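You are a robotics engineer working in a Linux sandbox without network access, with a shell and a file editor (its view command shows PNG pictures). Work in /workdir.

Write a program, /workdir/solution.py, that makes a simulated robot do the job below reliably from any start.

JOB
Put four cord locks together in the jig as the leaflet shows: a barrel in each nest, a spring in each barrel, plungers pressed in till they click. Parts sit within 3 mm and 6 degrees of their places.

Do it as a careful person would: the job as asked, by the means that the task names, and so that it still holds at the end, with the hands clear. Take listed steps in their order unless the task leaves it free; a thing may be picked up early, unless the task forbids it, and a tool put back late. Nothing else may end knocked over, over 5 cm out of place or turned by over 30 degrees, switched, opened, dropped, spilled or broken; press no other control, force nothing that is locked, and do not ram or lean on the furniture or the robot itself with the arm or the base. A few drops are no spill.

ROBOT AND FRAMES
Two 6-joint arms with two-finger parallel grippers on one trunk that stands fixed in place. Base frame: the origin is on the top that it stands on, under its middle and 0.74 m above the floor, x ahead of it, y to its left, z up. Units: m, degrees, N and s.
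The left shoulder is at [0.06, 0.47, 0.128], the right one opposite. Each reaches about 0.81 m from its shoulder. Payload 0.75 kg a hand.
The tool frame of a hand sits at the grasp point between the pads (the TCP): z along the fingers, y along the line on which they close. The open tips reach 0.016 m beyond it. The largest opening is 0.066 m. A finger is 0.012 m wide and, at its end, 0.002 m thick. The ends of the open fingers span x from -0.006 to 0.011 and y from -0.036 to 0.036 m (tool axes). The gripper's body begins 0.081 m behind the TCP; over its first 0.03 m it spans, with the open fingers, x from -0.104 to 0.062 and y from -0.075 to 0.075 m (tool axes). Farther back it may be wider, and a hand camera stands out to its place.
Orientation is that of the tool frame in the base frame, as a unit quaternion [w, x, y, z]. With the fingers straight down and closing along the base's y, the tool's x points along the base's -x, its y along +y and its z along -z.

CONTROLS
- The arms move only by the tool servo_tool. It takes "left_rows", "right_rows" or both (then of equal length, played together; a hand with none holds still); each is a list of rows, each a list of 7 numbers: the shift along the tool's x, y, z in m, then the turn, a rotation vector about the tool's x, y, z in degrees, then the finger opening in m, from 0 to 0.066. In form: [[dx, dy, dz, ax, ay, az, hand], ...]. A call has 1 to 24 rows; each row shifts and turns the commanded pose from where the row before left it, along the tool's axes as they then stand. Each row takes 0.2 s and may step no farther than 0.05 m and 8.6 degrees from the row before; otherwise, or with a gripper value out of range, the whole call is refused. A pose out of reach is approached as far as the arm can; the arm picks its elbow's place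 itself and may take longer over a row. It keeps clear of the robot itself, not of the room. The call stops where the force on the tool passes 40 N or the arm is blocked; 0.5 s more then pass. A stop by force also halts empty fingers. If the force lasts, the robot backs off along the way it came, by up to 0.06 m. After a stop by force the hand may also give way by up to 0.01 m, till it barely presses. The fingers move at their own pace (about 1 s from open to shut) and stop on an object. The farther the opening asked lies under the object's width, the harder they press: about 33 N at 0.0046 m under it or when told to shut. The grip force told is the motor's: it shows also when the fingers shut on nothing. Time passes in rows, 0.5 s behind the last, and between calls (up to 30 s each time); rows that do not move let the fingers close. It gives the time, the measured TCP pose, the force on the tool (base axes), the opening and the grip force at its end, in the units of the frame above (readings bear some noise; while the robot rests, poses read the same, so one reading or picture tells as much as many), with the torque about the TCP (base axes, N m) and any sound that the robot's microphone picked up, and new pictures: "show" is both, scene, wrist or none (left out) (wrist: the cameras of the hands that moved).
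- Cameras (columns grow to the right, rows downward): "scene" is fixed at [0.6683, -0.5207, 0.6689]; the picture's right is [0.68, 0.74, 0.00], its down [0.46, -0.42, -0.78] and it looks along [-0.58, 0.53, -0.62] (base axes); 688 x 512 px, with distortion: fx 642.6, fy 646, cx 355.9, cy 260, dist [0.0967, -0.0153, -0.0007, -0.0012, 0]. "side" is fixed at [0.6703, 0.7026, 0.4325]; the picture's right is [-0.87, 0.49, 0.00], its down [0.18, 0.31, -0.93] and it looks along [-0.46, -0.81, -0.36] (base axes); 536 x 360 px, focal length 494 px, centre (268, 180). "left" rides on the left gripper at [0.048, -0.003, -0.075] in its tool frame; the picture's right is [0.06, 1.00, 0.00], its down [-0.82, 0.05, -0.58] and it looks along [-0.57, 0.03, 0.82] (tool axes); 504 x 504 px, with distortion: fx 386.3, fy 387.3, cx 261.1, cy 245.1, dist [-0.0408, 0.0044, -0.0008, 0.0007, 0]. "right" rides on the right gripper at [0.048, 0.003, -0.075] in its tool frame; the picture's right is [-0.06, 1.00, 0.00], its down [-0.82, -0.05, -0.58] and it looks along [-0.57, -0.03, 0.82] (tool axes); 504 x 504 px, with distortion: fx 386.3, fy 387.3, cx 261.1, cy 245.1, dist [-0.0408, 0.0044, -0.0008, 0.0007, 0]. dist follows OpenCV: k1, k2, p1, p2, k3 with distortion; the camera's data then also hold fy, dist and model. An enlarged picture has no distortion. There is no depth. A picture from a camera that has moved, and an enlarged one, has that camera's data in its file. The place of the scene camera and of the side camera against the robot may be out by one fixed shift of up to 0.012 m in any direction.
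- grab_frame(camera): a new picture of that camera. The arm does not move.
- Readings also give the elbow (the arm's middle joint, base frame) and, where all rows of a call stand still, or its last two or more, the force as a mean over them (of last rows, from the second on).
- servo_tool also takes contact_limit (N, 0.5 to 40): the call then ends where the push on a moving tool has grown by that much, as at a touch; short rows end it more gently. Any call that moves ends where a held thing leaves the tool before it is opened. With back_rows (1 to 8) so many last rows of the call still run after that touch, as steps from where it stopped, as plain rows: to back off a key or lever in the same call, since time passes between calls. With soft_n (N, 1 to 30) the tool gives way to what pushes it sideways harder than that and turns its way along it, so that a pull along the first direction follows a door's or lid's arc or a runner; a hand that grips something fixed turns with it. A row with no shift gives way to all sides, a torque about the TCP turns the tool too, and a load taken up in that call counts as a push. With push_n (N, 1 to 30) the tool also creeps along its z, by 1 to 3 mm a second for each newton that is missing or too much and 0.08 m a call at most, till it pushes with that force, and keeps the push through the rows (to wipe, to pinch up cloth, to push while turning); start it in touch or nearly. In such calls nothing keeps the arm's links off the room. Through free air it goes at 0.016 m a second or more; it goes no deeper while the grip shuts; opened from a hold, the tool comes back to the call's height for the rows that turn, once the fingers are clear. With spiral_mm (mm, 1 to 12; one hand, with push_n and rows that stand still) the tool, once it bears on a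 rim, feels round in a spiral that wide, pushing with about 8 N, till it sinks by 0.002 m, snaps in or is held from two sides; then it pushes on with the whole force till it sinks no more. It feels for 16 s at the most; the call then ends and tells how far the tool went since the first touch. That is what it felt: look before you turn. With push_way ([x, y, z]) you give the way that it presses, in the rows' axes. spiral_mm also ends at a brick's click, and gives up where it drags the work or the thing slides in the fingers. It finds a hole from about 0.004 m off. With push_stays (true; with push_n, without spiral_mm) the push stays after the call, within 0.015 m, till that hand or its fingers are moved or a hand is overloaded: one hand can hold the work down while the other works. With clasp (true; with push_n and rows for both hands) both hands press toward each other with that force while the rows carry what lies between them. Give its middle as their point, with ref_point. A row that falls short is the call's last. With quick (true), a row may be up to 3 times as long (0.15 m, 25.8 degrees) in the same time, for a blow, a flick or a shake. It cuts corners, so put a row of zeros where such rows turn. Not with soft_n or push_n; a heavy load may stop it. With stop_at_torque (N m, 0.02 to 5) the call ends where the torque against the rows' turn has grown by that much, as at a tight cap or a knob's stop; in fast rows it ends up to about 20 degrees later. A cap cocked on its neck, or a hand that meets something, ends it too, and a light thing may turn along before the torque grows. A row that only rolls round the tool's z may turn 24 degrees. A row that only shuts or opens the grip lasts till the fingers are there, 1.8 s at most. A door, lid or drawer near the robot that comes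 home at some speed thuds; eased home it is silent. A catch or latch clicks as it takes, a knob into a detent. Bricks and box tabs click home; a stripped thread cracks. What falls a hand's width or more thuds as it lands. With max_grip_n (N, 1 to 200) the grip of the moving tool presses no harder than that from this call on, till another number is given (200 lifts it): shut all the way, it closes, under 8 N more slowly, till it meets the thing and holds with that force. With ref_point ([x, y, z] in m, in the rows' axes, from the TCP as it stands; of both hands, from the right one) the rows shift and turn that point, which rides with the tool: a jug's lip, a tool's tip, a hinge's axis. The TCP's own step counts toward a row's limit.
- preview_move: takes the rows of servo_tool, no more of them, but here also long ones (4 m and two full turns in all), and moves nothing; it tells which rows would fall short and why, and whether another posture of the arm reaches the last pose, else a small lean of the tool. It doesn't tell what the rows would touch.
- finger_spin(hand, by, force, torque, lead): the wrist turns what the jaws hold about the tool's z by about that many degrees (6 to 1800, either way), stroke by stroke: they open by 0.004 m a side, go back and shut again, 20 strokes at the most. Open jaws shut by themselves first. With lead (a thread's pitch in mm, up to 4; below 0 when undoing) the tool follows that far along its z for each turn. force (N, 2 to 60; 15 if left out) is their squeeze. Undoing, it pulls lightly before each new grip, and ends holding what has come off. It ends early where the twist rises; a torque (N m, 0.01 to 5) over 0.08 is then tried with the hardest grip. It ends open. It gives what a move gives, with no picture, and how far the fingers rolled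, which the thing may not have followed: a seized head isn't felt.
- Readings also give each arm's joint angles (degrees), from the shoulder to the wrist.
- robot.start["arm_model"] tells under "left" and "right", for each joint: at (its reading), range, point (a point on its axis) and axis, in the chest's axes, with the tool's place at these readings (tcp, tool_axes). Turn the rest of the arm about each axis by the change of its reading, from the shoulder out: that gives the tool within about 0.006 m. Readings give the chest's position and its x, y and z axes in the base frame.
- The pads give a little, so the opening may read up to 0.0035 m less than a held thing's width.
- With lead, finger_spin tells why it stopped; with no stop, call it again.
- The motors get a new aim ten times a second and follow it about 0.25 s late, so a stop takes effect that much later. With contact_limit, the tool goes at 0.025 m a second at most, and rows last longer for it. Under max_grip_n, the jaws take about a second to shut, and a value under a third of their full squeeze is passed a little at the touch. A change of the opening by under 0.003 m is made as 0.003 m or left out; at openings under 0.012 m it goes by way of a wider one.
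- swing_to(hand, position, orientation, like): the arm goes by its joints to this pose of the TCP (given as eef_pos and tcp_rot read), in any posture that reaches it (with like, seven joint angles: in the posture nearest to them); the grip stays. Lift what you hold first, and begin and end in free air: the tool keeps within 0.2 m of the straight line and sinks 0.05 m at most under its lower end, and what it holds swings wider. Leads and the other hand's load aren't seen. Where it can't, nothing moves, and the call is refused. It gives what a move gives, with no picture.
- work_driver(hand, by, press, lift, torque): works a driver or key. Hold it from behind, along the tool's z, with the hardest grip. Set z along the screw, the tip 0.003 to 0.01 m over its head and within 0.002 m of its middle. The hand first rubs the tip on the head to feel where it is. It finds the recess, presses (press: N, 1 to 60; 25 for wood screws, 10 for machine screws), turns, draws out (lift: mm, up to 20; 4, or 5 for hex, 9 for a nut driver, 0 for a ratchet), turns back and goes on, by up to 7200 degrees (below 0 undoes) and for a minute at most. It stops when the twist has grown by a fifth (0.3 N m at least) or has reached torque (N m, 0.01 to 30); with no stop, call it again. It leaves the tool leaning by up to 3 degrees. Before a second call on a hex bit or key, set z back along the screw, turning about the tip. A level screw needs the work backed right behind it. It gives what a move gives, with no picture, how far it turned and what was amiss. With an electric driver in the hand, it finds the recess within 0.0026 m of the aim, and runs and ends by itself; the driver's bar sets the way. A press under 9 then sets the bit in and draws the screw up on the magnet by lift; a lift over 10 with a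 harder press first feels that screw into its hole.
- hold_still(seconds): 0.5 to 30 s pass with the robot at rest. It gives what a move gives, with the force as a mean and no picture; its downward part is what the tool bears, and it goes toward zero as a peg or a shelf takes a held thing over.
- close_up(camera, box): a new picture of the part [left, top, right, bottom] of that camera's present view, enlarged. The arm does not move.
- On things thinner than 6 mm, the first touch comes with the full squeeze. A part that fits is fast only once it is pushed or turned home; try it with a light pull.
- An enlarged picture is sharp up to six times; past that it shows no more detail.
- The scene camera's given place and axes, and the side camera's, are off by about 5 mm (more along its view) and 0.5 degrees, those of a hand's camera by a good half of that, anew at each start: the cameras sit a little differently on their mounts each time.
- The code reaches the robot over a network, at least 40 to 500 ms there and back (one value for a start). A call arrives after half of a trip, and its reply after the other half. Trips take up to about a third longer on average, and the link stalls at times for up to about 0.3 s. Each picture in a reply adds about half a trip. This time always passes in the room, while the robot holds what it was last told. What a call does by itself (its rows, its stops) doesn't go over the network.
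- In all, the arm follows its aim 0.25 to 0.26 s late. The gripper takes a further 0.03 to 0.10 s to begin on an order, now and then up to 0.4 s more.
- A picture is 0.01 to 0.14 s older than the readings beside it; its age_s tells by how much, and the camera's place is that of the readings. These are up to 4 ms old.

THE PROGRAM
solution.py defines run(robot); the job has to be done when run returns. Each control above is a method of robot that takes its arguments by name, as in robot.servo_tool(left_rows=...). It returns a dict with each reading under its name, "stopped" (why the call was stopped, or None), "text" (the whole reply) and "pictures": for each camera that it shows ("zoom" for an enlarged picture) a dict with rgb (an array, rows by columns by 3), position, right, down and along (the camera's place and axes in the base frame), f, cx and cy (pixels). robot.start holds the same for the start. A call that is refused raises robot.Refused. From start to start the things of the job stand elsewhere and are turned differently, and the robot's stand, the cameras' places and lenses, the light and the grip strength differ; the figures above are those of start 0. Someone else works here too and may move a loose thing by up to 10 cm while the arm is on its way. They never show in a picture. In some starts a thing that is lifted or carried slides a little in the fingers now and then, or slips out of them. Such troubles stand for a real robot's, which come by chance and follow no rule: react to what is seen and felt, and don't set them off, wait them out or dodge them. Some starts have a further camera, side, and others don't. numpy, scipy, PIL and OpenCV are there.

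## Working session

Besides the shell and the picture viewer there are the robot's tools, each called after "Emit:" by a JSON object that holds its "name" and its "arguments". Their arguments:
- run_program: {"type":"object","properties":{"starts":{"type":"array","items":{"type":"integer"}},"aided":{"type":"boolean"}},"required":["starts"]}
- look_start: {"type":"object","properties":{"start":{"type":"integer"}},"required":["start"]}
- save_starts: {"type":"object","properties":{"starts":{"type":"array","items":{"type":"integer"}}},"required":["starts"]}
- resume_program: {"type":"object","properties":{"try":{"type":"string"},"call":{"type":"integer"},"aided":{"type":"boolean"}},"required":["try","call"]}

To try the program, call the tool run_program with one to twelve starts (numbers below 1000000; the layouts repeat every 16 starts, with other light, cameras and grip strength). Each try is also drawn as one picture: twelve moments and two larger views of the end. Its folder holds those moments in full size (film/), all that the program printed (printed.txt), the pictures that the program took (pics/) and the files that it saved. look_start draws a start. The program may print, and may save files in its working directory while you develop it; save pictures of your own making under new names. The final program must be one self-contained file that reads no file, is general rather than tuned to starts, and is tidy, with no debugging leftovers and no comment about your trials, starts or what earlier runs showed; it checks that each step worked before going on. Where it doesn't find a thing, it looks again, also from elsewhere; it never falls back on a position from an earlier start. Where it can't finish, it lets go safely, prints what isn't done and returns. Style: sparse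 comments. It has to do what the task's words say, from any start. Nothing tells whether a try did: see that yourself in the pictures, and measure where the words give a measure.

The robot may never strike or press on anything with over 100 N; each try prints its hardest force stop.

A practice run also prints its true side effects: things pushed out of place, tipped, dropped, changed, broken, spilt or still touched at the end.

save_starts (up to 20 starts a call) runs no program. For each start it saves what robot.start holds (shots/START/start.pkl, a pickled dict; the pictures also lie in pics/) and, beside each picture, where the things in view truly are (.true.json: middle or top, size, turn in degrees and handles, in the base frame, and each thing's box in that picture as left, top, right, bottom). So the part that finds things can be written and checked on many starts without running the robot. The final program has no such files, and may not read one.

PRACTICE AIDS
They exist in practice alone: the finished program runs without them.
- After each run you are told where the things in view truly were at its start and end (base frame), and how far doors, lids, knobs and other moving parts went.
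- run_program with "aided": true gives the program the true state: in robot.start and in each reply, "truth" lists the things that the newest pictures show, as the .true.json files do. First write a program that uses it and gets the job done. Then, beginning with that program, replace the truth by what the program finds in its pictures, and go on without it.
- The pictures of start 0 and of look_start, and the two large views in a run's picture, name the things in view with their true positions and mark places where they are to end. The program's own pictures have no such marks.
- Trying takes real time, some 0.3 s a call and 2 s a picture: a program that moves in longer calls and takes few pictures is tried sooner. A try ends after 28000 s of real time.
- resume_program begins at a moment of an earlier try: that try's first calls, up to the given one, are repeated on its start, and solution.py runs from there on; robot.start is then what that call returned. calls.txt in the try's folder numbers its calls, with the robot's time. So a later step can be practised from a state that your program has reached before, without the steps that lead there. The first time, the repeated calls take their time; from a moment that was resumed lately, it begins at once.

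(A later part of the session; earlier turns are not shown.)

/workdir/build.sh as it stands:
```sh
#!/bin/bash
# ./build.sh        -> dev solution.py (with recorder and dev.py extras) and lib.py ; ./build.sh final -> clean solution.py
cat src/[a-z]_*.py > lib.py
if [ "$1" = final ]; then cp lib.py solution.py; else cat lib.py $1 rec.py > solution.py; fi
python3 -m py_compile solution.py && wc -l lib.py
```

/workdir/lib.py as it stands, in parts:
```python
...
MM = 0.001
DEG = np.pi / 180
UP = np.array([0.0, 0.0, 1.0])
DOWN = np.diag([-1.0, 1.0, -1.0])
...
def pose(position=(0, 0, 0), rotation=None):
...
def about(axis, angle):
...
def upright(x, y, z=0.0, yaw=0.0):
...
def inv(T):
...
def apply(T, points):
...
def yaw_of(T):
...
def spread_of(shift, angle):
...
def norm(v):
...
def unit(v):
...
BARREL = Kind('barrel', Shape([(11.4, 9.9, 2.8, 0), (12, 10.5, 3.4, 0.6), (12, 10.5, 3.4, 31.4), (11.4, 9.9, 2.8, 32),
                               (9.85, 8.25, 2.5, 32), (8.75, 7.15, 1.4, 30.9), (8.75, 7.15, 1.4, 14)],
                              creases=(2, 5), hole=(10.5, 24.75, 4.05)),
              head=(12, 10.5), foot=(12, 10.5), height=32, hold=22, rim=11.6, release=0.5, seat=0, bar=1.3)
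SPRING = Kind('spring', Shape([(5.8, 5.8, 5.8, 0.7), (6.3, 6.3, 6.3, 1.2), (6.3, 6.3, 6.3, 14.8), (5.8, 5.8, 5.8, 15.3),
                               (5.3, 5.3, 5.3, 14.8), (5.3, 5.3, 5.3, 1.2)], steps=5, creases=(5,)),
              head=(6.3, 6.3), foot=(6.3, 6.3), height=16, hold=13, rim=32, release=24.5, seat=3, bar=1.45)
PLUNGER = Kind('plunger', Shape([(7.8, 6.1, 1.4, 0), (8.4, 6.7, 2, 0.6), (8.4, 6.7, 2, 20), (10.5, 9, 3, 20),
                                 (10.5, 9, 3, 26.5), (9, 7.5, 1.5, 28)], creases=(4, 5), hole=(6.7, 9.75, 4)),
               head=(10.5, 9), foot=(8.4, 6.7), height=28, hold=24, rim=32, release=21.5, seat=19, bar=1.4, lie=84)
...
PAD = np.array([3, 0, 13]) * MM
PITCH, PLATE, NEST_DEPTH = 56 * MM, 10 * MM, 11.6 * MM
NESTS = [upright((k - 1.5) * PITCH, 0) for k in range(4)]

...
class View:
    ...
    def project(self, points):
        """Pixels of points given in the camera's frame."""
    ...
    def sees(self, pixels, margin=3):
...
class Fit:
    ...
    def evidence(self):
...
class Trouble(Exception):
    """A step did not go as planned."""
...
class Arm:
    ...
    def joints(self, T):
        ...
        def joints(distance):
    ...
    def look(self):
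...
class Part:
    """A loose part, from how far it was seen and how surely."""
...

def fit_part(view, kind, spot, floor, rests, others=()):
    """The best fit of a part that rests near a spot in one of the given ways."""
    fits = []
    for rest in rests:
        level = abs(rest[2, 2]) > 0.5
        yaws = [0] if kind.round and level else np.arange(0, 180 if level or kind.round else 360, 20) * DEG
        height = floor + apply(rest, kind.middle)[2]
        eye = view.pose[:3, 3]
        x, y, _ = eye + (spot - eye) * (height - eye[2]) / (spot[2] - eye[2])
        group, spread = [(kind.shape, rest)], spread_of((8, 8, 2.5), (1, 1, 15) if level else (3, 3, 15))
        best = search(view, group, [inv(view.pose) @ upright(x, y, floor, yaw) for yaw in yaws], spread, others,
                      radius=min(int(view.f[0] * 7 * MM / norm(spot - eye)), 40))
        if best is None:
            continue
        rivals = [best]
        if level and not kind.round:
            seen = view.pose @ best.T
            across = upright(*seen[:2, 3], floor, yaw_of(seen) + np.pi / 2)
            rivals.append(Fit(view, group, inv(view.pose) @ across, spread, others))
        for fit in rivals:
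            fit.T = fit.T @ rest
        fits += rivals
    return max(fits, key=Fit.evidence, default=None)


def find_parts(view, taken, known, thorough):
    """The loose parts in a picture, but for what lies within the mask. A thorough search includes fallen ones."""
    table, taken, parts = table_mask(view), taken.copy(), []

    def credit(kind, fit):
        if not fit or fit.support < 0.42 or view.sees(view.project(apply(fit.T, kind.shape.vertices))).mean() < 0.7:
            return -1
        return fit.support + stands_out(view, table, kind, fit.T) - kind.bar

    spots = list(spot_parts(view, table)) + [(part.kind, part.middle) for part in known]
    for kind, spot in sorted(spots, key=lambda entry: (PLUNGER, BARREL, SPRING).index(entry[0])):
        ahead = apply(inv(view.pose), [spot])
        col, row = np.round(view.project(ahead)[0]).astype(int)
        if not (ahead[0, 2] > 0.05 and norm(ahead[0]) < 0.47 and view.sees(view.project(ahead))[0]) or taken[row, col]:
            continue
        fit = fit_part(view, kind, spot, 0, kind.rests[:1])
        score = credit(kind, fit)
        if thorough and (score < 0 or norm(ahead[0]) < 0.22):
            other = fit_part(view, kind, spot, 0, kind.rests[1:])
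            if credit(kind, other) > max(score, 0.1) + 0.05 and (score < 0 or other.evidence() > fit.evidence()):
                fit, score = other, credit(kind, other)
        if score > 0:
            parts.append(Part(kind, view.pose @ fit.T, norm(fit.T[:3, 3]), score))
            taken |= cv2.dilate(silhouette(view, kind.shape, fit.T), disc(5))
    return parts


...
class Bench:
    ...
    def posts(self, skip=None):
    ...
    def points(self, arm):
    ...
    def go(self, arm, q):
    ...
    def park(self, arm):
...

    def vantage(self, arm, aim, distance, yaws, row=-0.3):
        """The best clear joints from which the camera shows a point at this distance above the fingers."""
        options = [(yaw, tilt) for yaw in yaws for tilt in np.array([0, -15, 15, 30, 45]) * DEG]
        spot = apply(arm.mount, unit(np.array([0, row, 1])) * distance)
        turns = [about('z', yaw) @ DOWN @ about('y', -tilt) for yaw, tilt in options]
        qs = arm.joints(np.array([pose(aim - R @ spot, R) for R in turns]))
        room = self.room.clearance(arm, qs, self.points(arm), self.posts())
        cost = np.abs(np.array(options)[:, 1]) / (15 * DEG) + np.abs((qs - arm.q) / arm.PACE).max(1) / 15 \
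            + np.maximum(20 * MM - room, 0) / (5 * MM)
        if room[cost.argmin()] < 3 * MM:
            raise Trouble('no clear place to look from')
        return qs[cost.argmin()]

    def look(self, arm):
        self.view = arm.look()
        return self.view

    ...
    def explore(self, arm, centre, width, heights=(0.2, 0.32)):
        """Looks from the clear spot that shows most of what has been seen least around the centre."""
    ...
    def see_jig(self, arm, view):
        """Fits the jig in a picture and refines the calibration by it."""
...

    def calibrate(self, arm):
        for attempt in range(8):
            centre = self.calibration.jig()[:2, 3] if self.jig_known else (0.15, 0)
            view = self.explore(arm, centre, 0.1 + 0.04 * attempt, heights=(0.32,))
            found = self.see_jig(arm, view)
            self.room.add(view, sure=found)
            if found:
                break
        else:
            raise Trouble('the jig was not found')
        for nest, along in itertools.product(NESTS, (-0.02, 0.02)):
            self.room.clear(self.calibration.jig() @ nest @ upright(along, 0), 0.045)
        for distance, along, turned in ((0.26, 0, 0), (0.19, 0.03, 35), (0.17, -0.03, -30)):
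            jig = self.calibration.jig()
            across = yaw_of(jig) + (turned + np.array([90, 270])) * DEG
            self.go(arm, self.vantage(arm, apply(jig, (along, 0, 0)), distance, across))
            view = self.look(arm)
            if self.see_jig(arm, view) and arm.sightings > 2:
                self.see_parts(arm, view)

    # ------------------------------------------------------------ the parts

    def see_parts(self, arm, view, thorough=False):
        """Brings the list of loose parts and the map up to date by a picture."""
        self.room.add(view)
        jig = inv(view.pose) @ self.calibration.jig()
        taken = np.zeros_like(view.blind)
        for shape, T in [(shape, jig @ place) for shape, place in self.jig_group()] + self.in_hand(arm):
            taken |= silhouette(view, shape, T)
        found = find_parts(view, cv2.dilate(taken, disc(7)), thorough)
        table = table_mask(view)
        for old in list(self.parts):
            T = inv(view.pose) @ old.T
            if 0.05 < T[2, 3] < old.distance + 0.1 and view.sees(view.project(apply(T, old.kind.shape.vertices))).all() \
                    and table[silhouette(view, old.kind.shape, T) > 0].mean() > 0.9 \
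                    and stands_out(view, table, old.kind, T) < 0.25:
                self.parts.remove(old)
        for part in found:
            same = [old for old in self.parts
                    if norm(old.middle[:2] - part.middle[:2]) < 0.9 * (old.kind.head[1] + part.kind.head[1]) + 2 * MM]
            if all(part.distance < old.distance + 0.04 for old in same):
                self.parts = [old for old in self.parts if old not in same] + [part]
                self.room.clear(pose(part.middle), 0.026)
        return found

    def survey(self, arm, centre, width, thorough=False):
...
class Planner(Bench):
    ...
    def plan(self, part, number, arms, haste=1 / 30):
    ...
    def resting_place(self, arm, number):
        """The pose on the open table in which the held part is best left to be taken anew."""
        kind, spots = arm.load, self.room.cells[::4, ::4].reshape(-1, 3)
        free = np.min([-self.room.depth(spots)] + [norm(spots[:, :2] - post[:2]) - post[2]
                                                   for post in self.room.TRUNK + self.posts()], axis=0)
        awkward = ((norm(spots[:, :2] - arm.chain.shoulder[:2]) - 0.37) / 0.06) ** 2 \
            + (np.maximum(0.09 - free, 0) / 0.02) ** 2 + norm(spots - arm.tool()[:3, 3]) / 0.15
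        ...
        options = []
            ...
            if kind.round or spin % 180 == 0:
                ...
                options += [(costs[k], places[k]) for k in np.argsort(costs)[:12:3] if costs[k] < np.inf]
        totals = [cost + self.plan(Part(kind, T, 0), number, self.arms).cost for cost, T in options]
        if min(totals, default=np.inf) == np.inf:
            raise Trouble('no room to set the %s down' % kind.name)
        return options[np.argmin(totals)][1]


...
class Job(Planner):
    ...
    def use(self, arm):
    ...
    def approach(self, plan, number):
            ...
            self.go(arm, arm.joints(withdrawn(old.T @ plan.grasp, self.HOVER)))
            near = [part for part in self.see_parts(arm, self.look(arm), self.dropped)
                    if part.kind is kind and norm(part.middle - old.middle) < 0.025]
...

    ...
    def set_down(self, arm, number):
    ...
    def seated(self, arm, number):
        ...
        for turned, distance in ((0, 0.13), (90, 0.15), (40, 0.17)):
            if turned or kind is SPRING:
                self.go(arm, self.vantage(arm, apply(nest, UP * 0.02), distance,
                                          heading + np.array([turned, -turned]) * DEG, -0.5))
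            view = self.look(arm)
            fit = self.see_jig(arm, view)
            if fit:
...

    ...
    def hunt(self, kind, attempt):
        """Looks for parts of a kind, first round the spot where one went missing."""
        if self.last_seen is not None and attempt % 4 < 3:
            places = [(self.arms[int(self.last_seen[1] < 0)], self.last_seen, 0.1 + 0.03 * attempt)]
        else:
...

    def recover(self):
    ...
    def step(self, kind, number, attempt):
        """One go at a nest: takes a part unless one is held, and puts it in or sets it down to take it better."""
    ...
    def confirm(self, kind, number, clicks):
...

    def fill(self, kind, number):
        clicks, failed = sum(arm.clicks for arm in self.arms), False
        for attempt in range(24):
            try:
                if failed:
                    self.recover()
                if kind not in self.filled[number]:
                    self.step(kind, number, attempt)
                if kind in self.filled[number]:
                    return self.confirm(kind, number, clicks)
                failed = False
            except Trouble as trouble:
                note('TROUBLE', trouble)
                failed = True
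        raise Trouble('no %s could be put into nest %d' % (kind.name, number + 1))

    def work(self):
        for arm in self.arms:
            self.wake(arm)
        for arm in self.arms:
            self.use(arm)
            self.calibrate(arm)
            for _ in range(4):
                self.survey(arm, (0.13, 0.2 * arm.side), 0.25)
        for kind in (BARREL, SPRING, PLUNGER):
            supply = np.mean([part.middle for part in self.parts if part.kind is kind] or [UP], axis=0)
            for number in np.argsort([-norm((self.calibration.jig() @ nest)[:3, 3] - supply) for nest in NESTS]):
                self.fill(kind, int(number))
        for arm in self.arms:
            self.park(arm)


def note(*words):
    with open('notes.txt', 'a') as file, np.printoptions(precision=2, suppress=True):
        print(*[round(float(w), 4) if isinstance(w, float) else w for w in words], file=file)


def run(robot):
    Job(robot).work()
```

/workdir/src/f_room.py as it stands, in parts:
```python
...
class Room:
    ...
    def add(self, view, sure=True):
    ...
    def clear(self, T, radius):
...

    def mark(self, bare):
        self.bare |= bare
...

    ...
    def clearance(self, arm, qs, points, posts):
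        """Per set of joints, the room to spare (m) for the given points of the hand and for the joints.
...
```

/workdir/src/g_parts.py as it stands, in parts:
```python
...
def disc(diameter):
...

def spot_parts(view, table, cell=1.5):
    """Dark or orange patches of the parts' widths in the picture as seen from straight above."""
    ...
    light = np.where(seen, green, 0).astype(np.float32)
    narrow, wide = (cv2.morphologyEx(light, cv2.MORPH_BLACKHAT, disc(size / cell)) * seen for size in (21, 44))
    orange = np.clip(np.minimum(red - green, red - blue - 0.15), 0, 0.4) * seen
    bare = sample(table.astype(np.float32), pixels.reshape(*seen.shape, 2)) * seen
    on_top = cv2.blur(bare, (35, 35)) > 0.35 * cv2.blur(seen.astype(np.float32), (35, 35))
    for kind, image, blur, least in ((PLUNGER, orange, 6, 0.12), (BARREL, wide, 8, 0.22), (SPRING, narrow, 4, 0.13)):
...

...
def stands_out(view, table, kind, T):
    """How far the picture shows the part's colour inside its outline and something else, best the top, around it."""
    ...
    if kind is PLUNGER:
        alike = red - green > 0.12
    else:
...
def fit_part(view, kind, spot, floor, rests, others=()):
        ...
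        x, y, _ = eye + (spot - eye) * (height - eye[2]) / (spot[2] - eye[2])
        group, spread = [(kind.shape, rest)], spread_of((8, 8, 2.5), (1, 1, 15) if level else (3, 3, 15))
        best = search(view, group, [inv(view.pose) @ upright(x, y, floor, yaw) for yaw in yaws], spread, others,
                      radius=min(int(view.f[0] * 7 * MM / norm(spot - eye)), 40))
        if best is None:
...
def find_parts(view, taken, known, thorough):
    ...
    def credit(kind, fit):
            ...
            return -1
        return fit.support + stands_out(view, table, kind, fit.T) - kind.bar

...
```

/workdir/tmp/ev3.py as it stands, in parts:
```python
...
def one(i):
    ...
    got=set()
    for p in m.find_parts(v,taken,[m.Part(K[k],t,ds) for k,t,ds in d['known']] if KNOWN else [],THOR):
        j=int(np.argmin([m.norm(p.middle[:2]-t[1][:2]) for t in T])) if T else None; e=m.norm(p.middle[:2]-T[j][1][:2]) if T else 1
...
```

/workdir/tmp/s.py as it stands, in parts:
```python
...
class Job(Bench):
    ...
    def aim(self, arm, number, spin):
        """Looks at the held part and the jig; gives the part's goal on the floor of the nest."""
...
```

View /workdir/tmp/o.png

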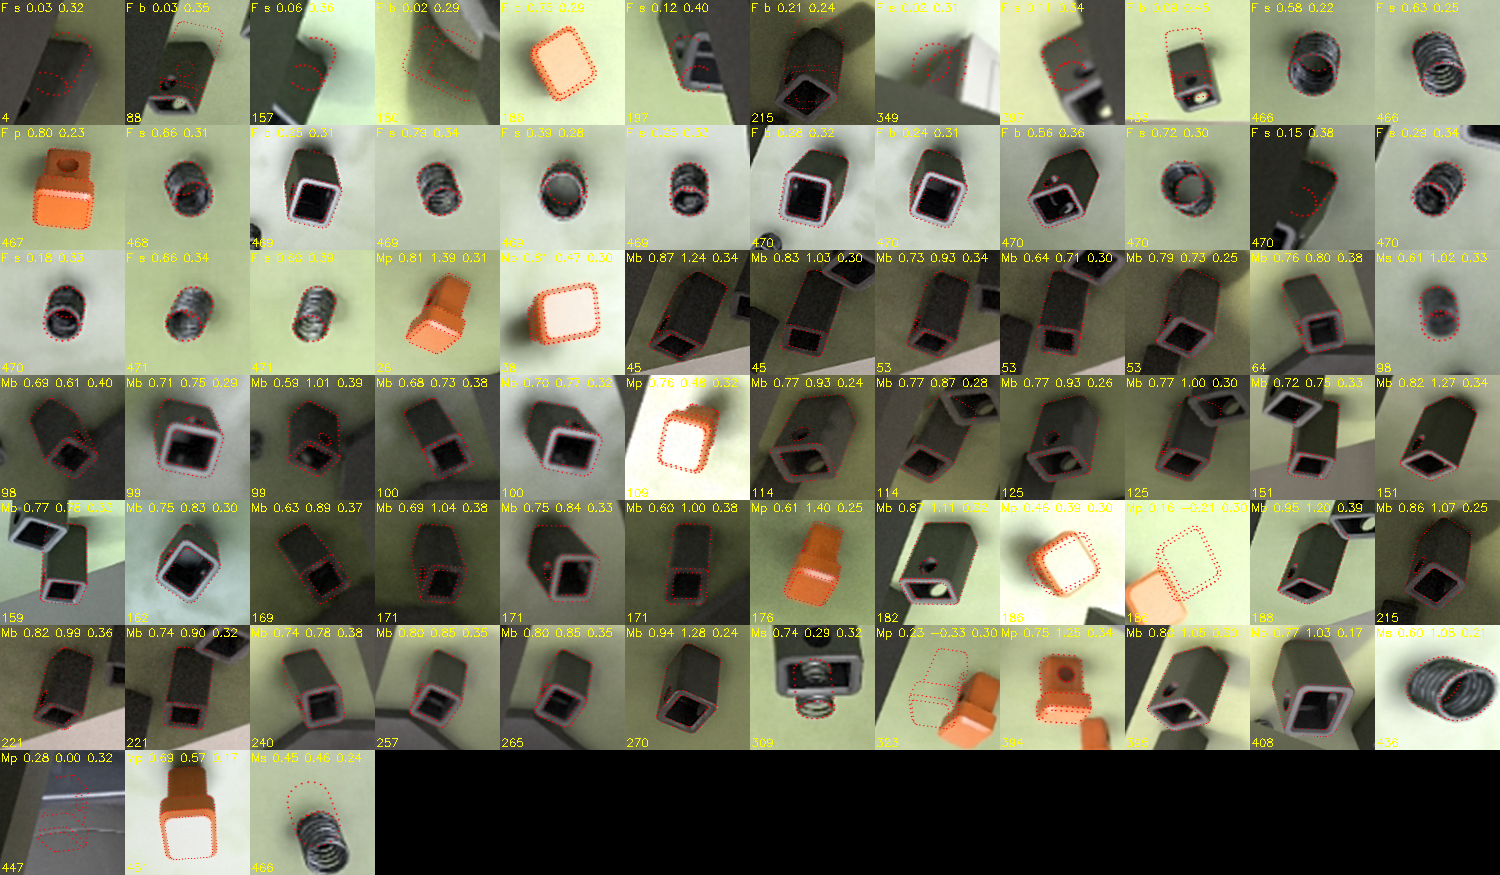

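```bash
cd /workdir && python3 - <<'E'
p='src/g_parts.py'; s=open(p).read()
s=s.replace("""    narrow, wide = (cv2.morphologyEx(light, cv2.MORPH_BLACKHAT, disc(size / cell)) * seen for size in (21, 44))
""","""    narrow, wide = (dip(light, size / cell) * seen for size in (24, 50))
""")
s=s.replace('''def spot_parts(''','''def dip(image, length):
    """How much darker each pixel is than what lies to both sides of it, in two directions at least."""
    half, dips = int(length / 2), []
    for angle in np.arange(6) * np.pi / 6:
        x, y = round(half * np.cos(angle)), round(half * np.sin(angle))
        line = cv2.line(np.zeros((2 * half + 1,) * 2, np.uint8), (half - x, half - y), (half + x, half + y), 1)
        dips.append(cv2.morphologyEx(image, cv2.MORPH_BLACKHAT, line | line[::-1, ::-1]))
    return np.sort(dips, axis=0)[-2]


def spot_parts(''')
s=s.replace("> 0.35 * cv2.blur(seen","> 0.25 * cv2.blur(seen")
s=s.replace("alike = red - green > 0.12","alike = red - green > min(np.median((red - green)[around]) + 0.1, 0.12)")
open(p,'w').write(s)
E
./build.sh; OMP_NUM_THREADS=1 ./py tmp/ev3.py 1 0
```

```text
1512 lib.py
164.67025899887085 502 missed Counter({'barrel': 31, 'spring': 15, 'plunger': 10})
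[(('barrel', 'barrel', True), 325), (('barrel', 'near', True), 8), (('barrel', 'none', True), 1), (('plunger', 'near', True), 2), (('plunger', 'plunger', True), 295), (('spring', 'barrel', True), 2), (('spring', 'near', True), 13), (('spring', 'none', True), 1), (('spring', 'spring', True), 412)]
```

View /workdir/tmp/o.png

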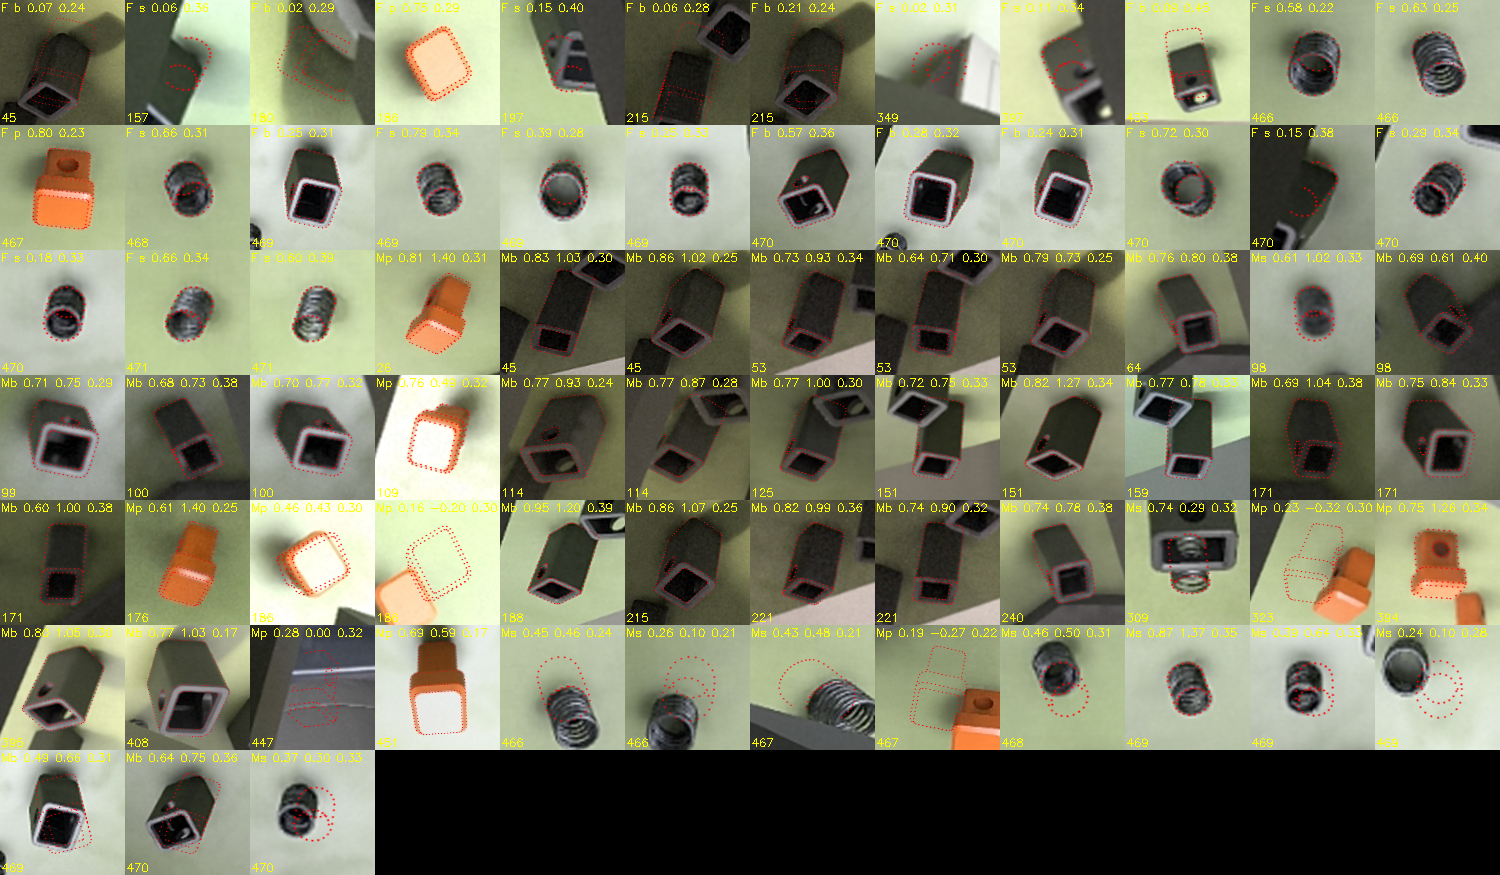

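```bash
cd /workdir && python3 - <<'E'
p='src/g_parts.py'; s=open(p).read()
s=s.replace("radius=min(int(view.f[0] * 7 * MM / norm(spot - eye)), 40))","radius=min(int(view.f[0] * 0.45 * kind.height / norm(spot - eye)), 40))")
s=s.replace("return fit.support + stands_out(view, table, kind, fit.T) - kind.bar","return fit.support + stands_out(view, table, kind, fit.T) + 0.3 * np.clip(fit.evidence() - 2.5, 0, 1) - kind.bar")
s=s.replace("spread_of((8, 8, 2.5),","spread_of((12, 12, 2.5),")
open(p,'w').write(s)
E
./build.sh; OMP_NUM_THREADS=1 ./py tmp/ev3.py 1 0
```

```text
1512 lib.py
166.17799139022827 502 missed Counter({'barrel': 18, 'spring': 15, 'plunger': 5})
[(('barrel', 'barrel', True), 336), (('barrel', 'near', True), 4), (('barrel', 'none', True), 1), (('plunger', 'near', True), 3), (('plunger', 'plunger', True), 303), (('spring', 'barrel', True), 4), (('spring', 'near', True), 14), (('spring', 'none', True), 1), (('spring', 'spring', True), 413)]
```

View /workdir/tmp/o.png

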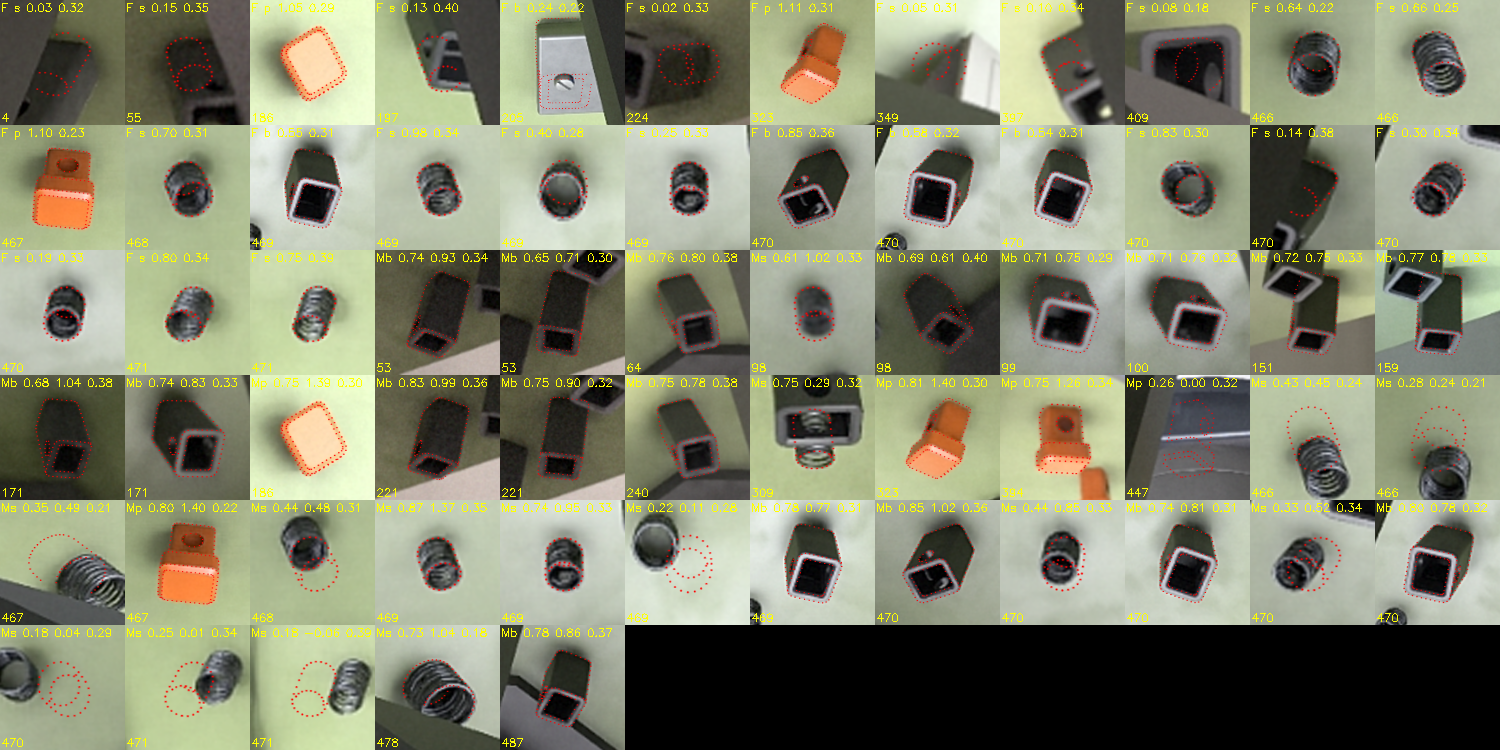

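```bash
cd /workdir && python3 - <<'E'
def sub(p,pairs):
    s=open(p).read()
    for a,b in pairs:
        assert s.count(a)==1,(p,a,s.count(a))
        s=s.replace(a,b)
    open(p,'w').write(s)
sub('src/b_shape.py',[("PITCH, PLATE, NEST_DEPTH = 56 * MM, 10 * MM, 11.6 * MM\n","PITCH, PLATE, PLATE_HALF, NEST_DEPTH = 56 * MM, 10 * MM, np.array([132, 30]) * MM, 11.6 * MM\n")])
sub('src/f_room.py',[("""    def mark(self, bare):""","""    def widen(self, spot):
        \"\"\"Takes the unseen top near a spot as free one cell farther in.\"\"\"
        self.mark((self.inside < 1.5 * self.CELL) & (norm(self.cells[..., :2] - spot[:2]) < 0.17))

    def mark(self, bare):""")])
sub('src/g_parts.py',[("def find_parts(view, taken, known, thorough):","def find_parts(view, jig, taken, known, thorough):"),
("""        col, row = np.round(view.project(ahead)[0]).astype(int)
        if not (ahead[0, 2] > 0.05 and norm(ahead[0]) < 0.47 and view.sees(view.project(ahead))[0]) or taken[row, col]:
            continue
        fit = fit_part(view, kind, spot, 0, kind.rests[:1])
""","""        pixel = np.round(view.project(ahead)).astype(int)
        floor = PLATE * (np.abs(apply(inv(jig), spot)[:2]) < PLATE_HALF).all()
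        if ahead[0, 2] < 0.05 or norm(ahead[0]) > 0.47 or not view.sees(pixel)[0] or taken[pixel[0, 1], pixel[0, 0]] \\
                or (floor and not thorough):
            continue
        fit = fit_part(view, kind, spot, floor, kind.rests[:1])
"""),("other = fit_part(view, kind, spot, 0, kind.rests[1:])","other = fit_part(view, kind, spot, floor, kind.rests[1:])"),
("def fit_part(view, kind, spot, floor, rests, others=()):","def fit_part(view, kind, spot, floor, rests):"),
("for yaw in yaws], spread, others,","for yaw in yaws], spread,"),("inv(view.pose) @ across, spread, others))","inv(view.pose) @ across, spread))")])
s=open('src/h_job.py').read()
a=s.index("    def vantage("); b=s.index("    def look(self, arm):")
s=s[:a]+'''    def look_at(self, arm, aim, distance, yaws, row=-0.3):
        """Looks from the best clear pose that shows a point above the fingers, from about this distance."""
        yaw, tilt, far = np.array(list(itertools.product(yaws, np.array([0, -15, 15, 30, 45]) * DEG, (1, 1.2, 1.5, 2)))).T
        spots = apply(arm.mount, unit(np.array([0, row, 1])) * distance * far[:, None])
        turns = about('z', yaw) @ DOWN @ about('y', -tilt)
        qs = arm.joints(np.array([pose(aim - R @ spot, R) for R, spot in zip(turns, spots)]))
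        room = self.room.clearance(arm, qs, self.points(arm), self.posts())
        cost = np.abs(tilt) / (15 * DEG) + 8 * far + np.abs((qs - arm.q) / arm.PACE).max(1) / 15 \\
            + np.maximum(20 * MM - room, 0) / (5 * MM) + 100 * (room < 3 * MM)
        if room[cost.argmin()] < 3 * MM:
            return self.explore(arm, aim[:2], 0.1)
        self.go(arm, qs[cost.argmin()])
        return self.look(arm)

'''+s[b:]
a=s.index("    def calibrate("); b=s.index("    # ------------------------------------------------------------ the parts")
s=s[:a]+'''    def calibrate(self, arm):
        """Finds the jig from high up, then looks at it from closer by and from several sides."""
        def learn(view):
            self.room.add(view, sure=self.see_jig(arm, view) or arm.sightings > 3)

        for attempt in range(8):
            if not arm.sightings:
                centre = self.calibration.jig()[:2, 3] if self.jig_known else (0.15, 0)
                learn(self.explore(arm, centre, 0.1 + 0.04 * attempt, heights=(0.32,)))
        if not arm.sightings:
            raise Trouble('the jig was not found')
        for nest, along in itertools.product(NESTS, (-0.02, 0.02)):
            self.room.clear(self.calibration.jig() @ nest @ upright(along, 0), 0.045)
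        for distance, along, turned in ((0.26, 0, 0), (0.19, 0.03, 35), (0.17, -0.03, -30)):
            jig = self.calibration.jig()
            across = yaw_of(jig) + (turned + np.array([90, 270])) * DEG
            if turned:
                learn(self.explore(arm, jig[:2, 3], 0.2))
            learn(self.look_at(arm, apply(jig, (along, 0, 0)), distance, across))
        if arm.sightings < 3:
            raise Trouble('the %s camera does not see the jig well' % arm.name)

'''+s[b:]
s=s.replace("found = find_parts(view, cv2.dilate(taken, disc(7)), thorough)","found = find_parts(view, self.calibration.jig(), cv2.dilate(taken, disc(7)), self.parts, thorough)")
s=s.replace("            if all(part.distance < old.distance + 0.04 for old in same):","            if all(part.distance < old.distance + 0.04 if part.kind is old.kind else part.score > old.score for old in same):")
open('src/h_job.py','w').write(s)
sub('src/i_work.py',[
("""            if turned or kind is SPRING:
                self.go(arm, self.vantage(arm, apply(nest, UP * 0.02), distance,
                                          heading + np.array([turned, -turned]) * DEG, -0.5))
            view = self.look(arm)
""","""            view = self.look(arm) if kind is not SPRING and not turned else \\
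                self.look_at(arm, apply(nest, UP * 0.02), distance, heading + np.array([turned, -turned]) * DEG, -0.5)
"""),
("self.see_parts(arm, self.look(arm), self.dropped)","self.see_parts(arm, self.look(arm), self.dropped or not old.standing)"),
("""        totals = [cost + self.plan(Part(kind, T, 0), number, self.arms).cost for cost, T in options]
        if min(totals, default=np.inf) == np.inf:
            raise Trouble('no room to set the %s down' % kind.name)
        return options[np.argmin(totals)][1]
""","""        if not options:
            raise Trouble('no room to set the %s down' % kind.name)
        return min(options, key=lambda option: option[0] + min(self.plan(Part(kind, option[1], 0), number, self.arms).cost, 99))[1]
"""),
("""        if self.last_seen is not None and attempt % 4 < 3:""","""        for part in self.parts:
            part.distance, part.score = part.distance + 0.03, part.score - 0.1
            if part.kind is kind and 3 <= attempt < 9:
                self.room.widen(part.middle)
        if self.last_seen is not None and attempt % 4 < 3:"""),
])
s=open('src/i_work.py').read()
a=s.index("    def fill(self")
s=s[:a]+'''    def fill(self, kind, number):
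        clicks, failed = sum(arm.clicks for arm in self.arms), False
        for attempt in range(24):
            try:
                if failed:
                    self.recover()
                if kind not in self.filled[number]:
                    self.step(kind, number, attempt)
                if kind in self.filled[number]:
                    self.confirm(kind, number, clicks)
                    self.dropped, self.last_seen = False, None
                    return
                failed = False
            except Trouble as trouble:
                note('TROUBLE', trouble)
                failed = True
        raise Trouble('no %s could be put into nest %d' % (kind.name, number + 1))

    def insist(self, action, *arguments):
        for attempt in range(3):
            try:
                self.recover()
                return action(*arguments)
            except Trouble as trouble:
                note('TROUBLE', trouble)
                if attempt == 2:
                    raise

    def get_to_know(self, arm):
        self.use(arm)
        self.calibrate(arm)
        for _ in range(4):
            self.survey(arm, (0.13, 0.2 * arm.side), 0.25)

    def work(self):
        for action, arm in itertools.product((self.wake, self.get_to_know), self.arms):
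            self.insist(action, arm)
        for kind in (BARREL, SPRING, PLUNGER):
            supply = np.mean([part.middle for part in self.parts if part.kind is kind] or [UP], axis=0)
            for number in np.argsort([-norm((self.calibration.jig() @ nest)[:3, 3] - supply) for nest in NESTS]):
                self.fill(kind, int(number))

    def withdraw(self, arm):
        """Puts down what is still held and takes the hand clear."""
        if arm.load:
            self.set_down(arm, 0)
        if not arm.parked:
            self.park(arm)


def note(*words):
    with open('notes.txt', 'a') as file, np.printoptions(precision=2, suppress=True):
        print(*[round(float(w), 4) if isinstance(w, float) else w for w in words], file=file)


def run(robot):
    job = Job(robot)
    for action, *arguments in [(job.work,)] + [(job.insist, job.withdraw, arm) for arm in job.arms]:
        try:
            action(*arguments)
        except (Trouble, robot.Refused) as trouble:
            print('Stopped:', trouble)
    missing = ['the %s in nest %d' % (kind.name, number + 1) for kind in (BARREL, SPRING, PLUNGER)
               for number, kinds in enumerate(job.filled) if kind not in kinds]
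    print('Not done: ' + ', '.join(missing) if missing else 'All four cord locks are put together.')
'''
open('src/i_work.py','w').write(s)
E
sed -i 's/m.find_parts(v,taken,/m.find_parts(v,d["jig"],taken,/' tmp/ev3.py; ./build.sh; grep -n "vantage" lib.py; (OMP_NUM_THREADS=1 nohup ./py tmp/ev3.py 1 1 > tmp/ev3.txt 2>&1 &)
```

```text
1548 lib.py
```

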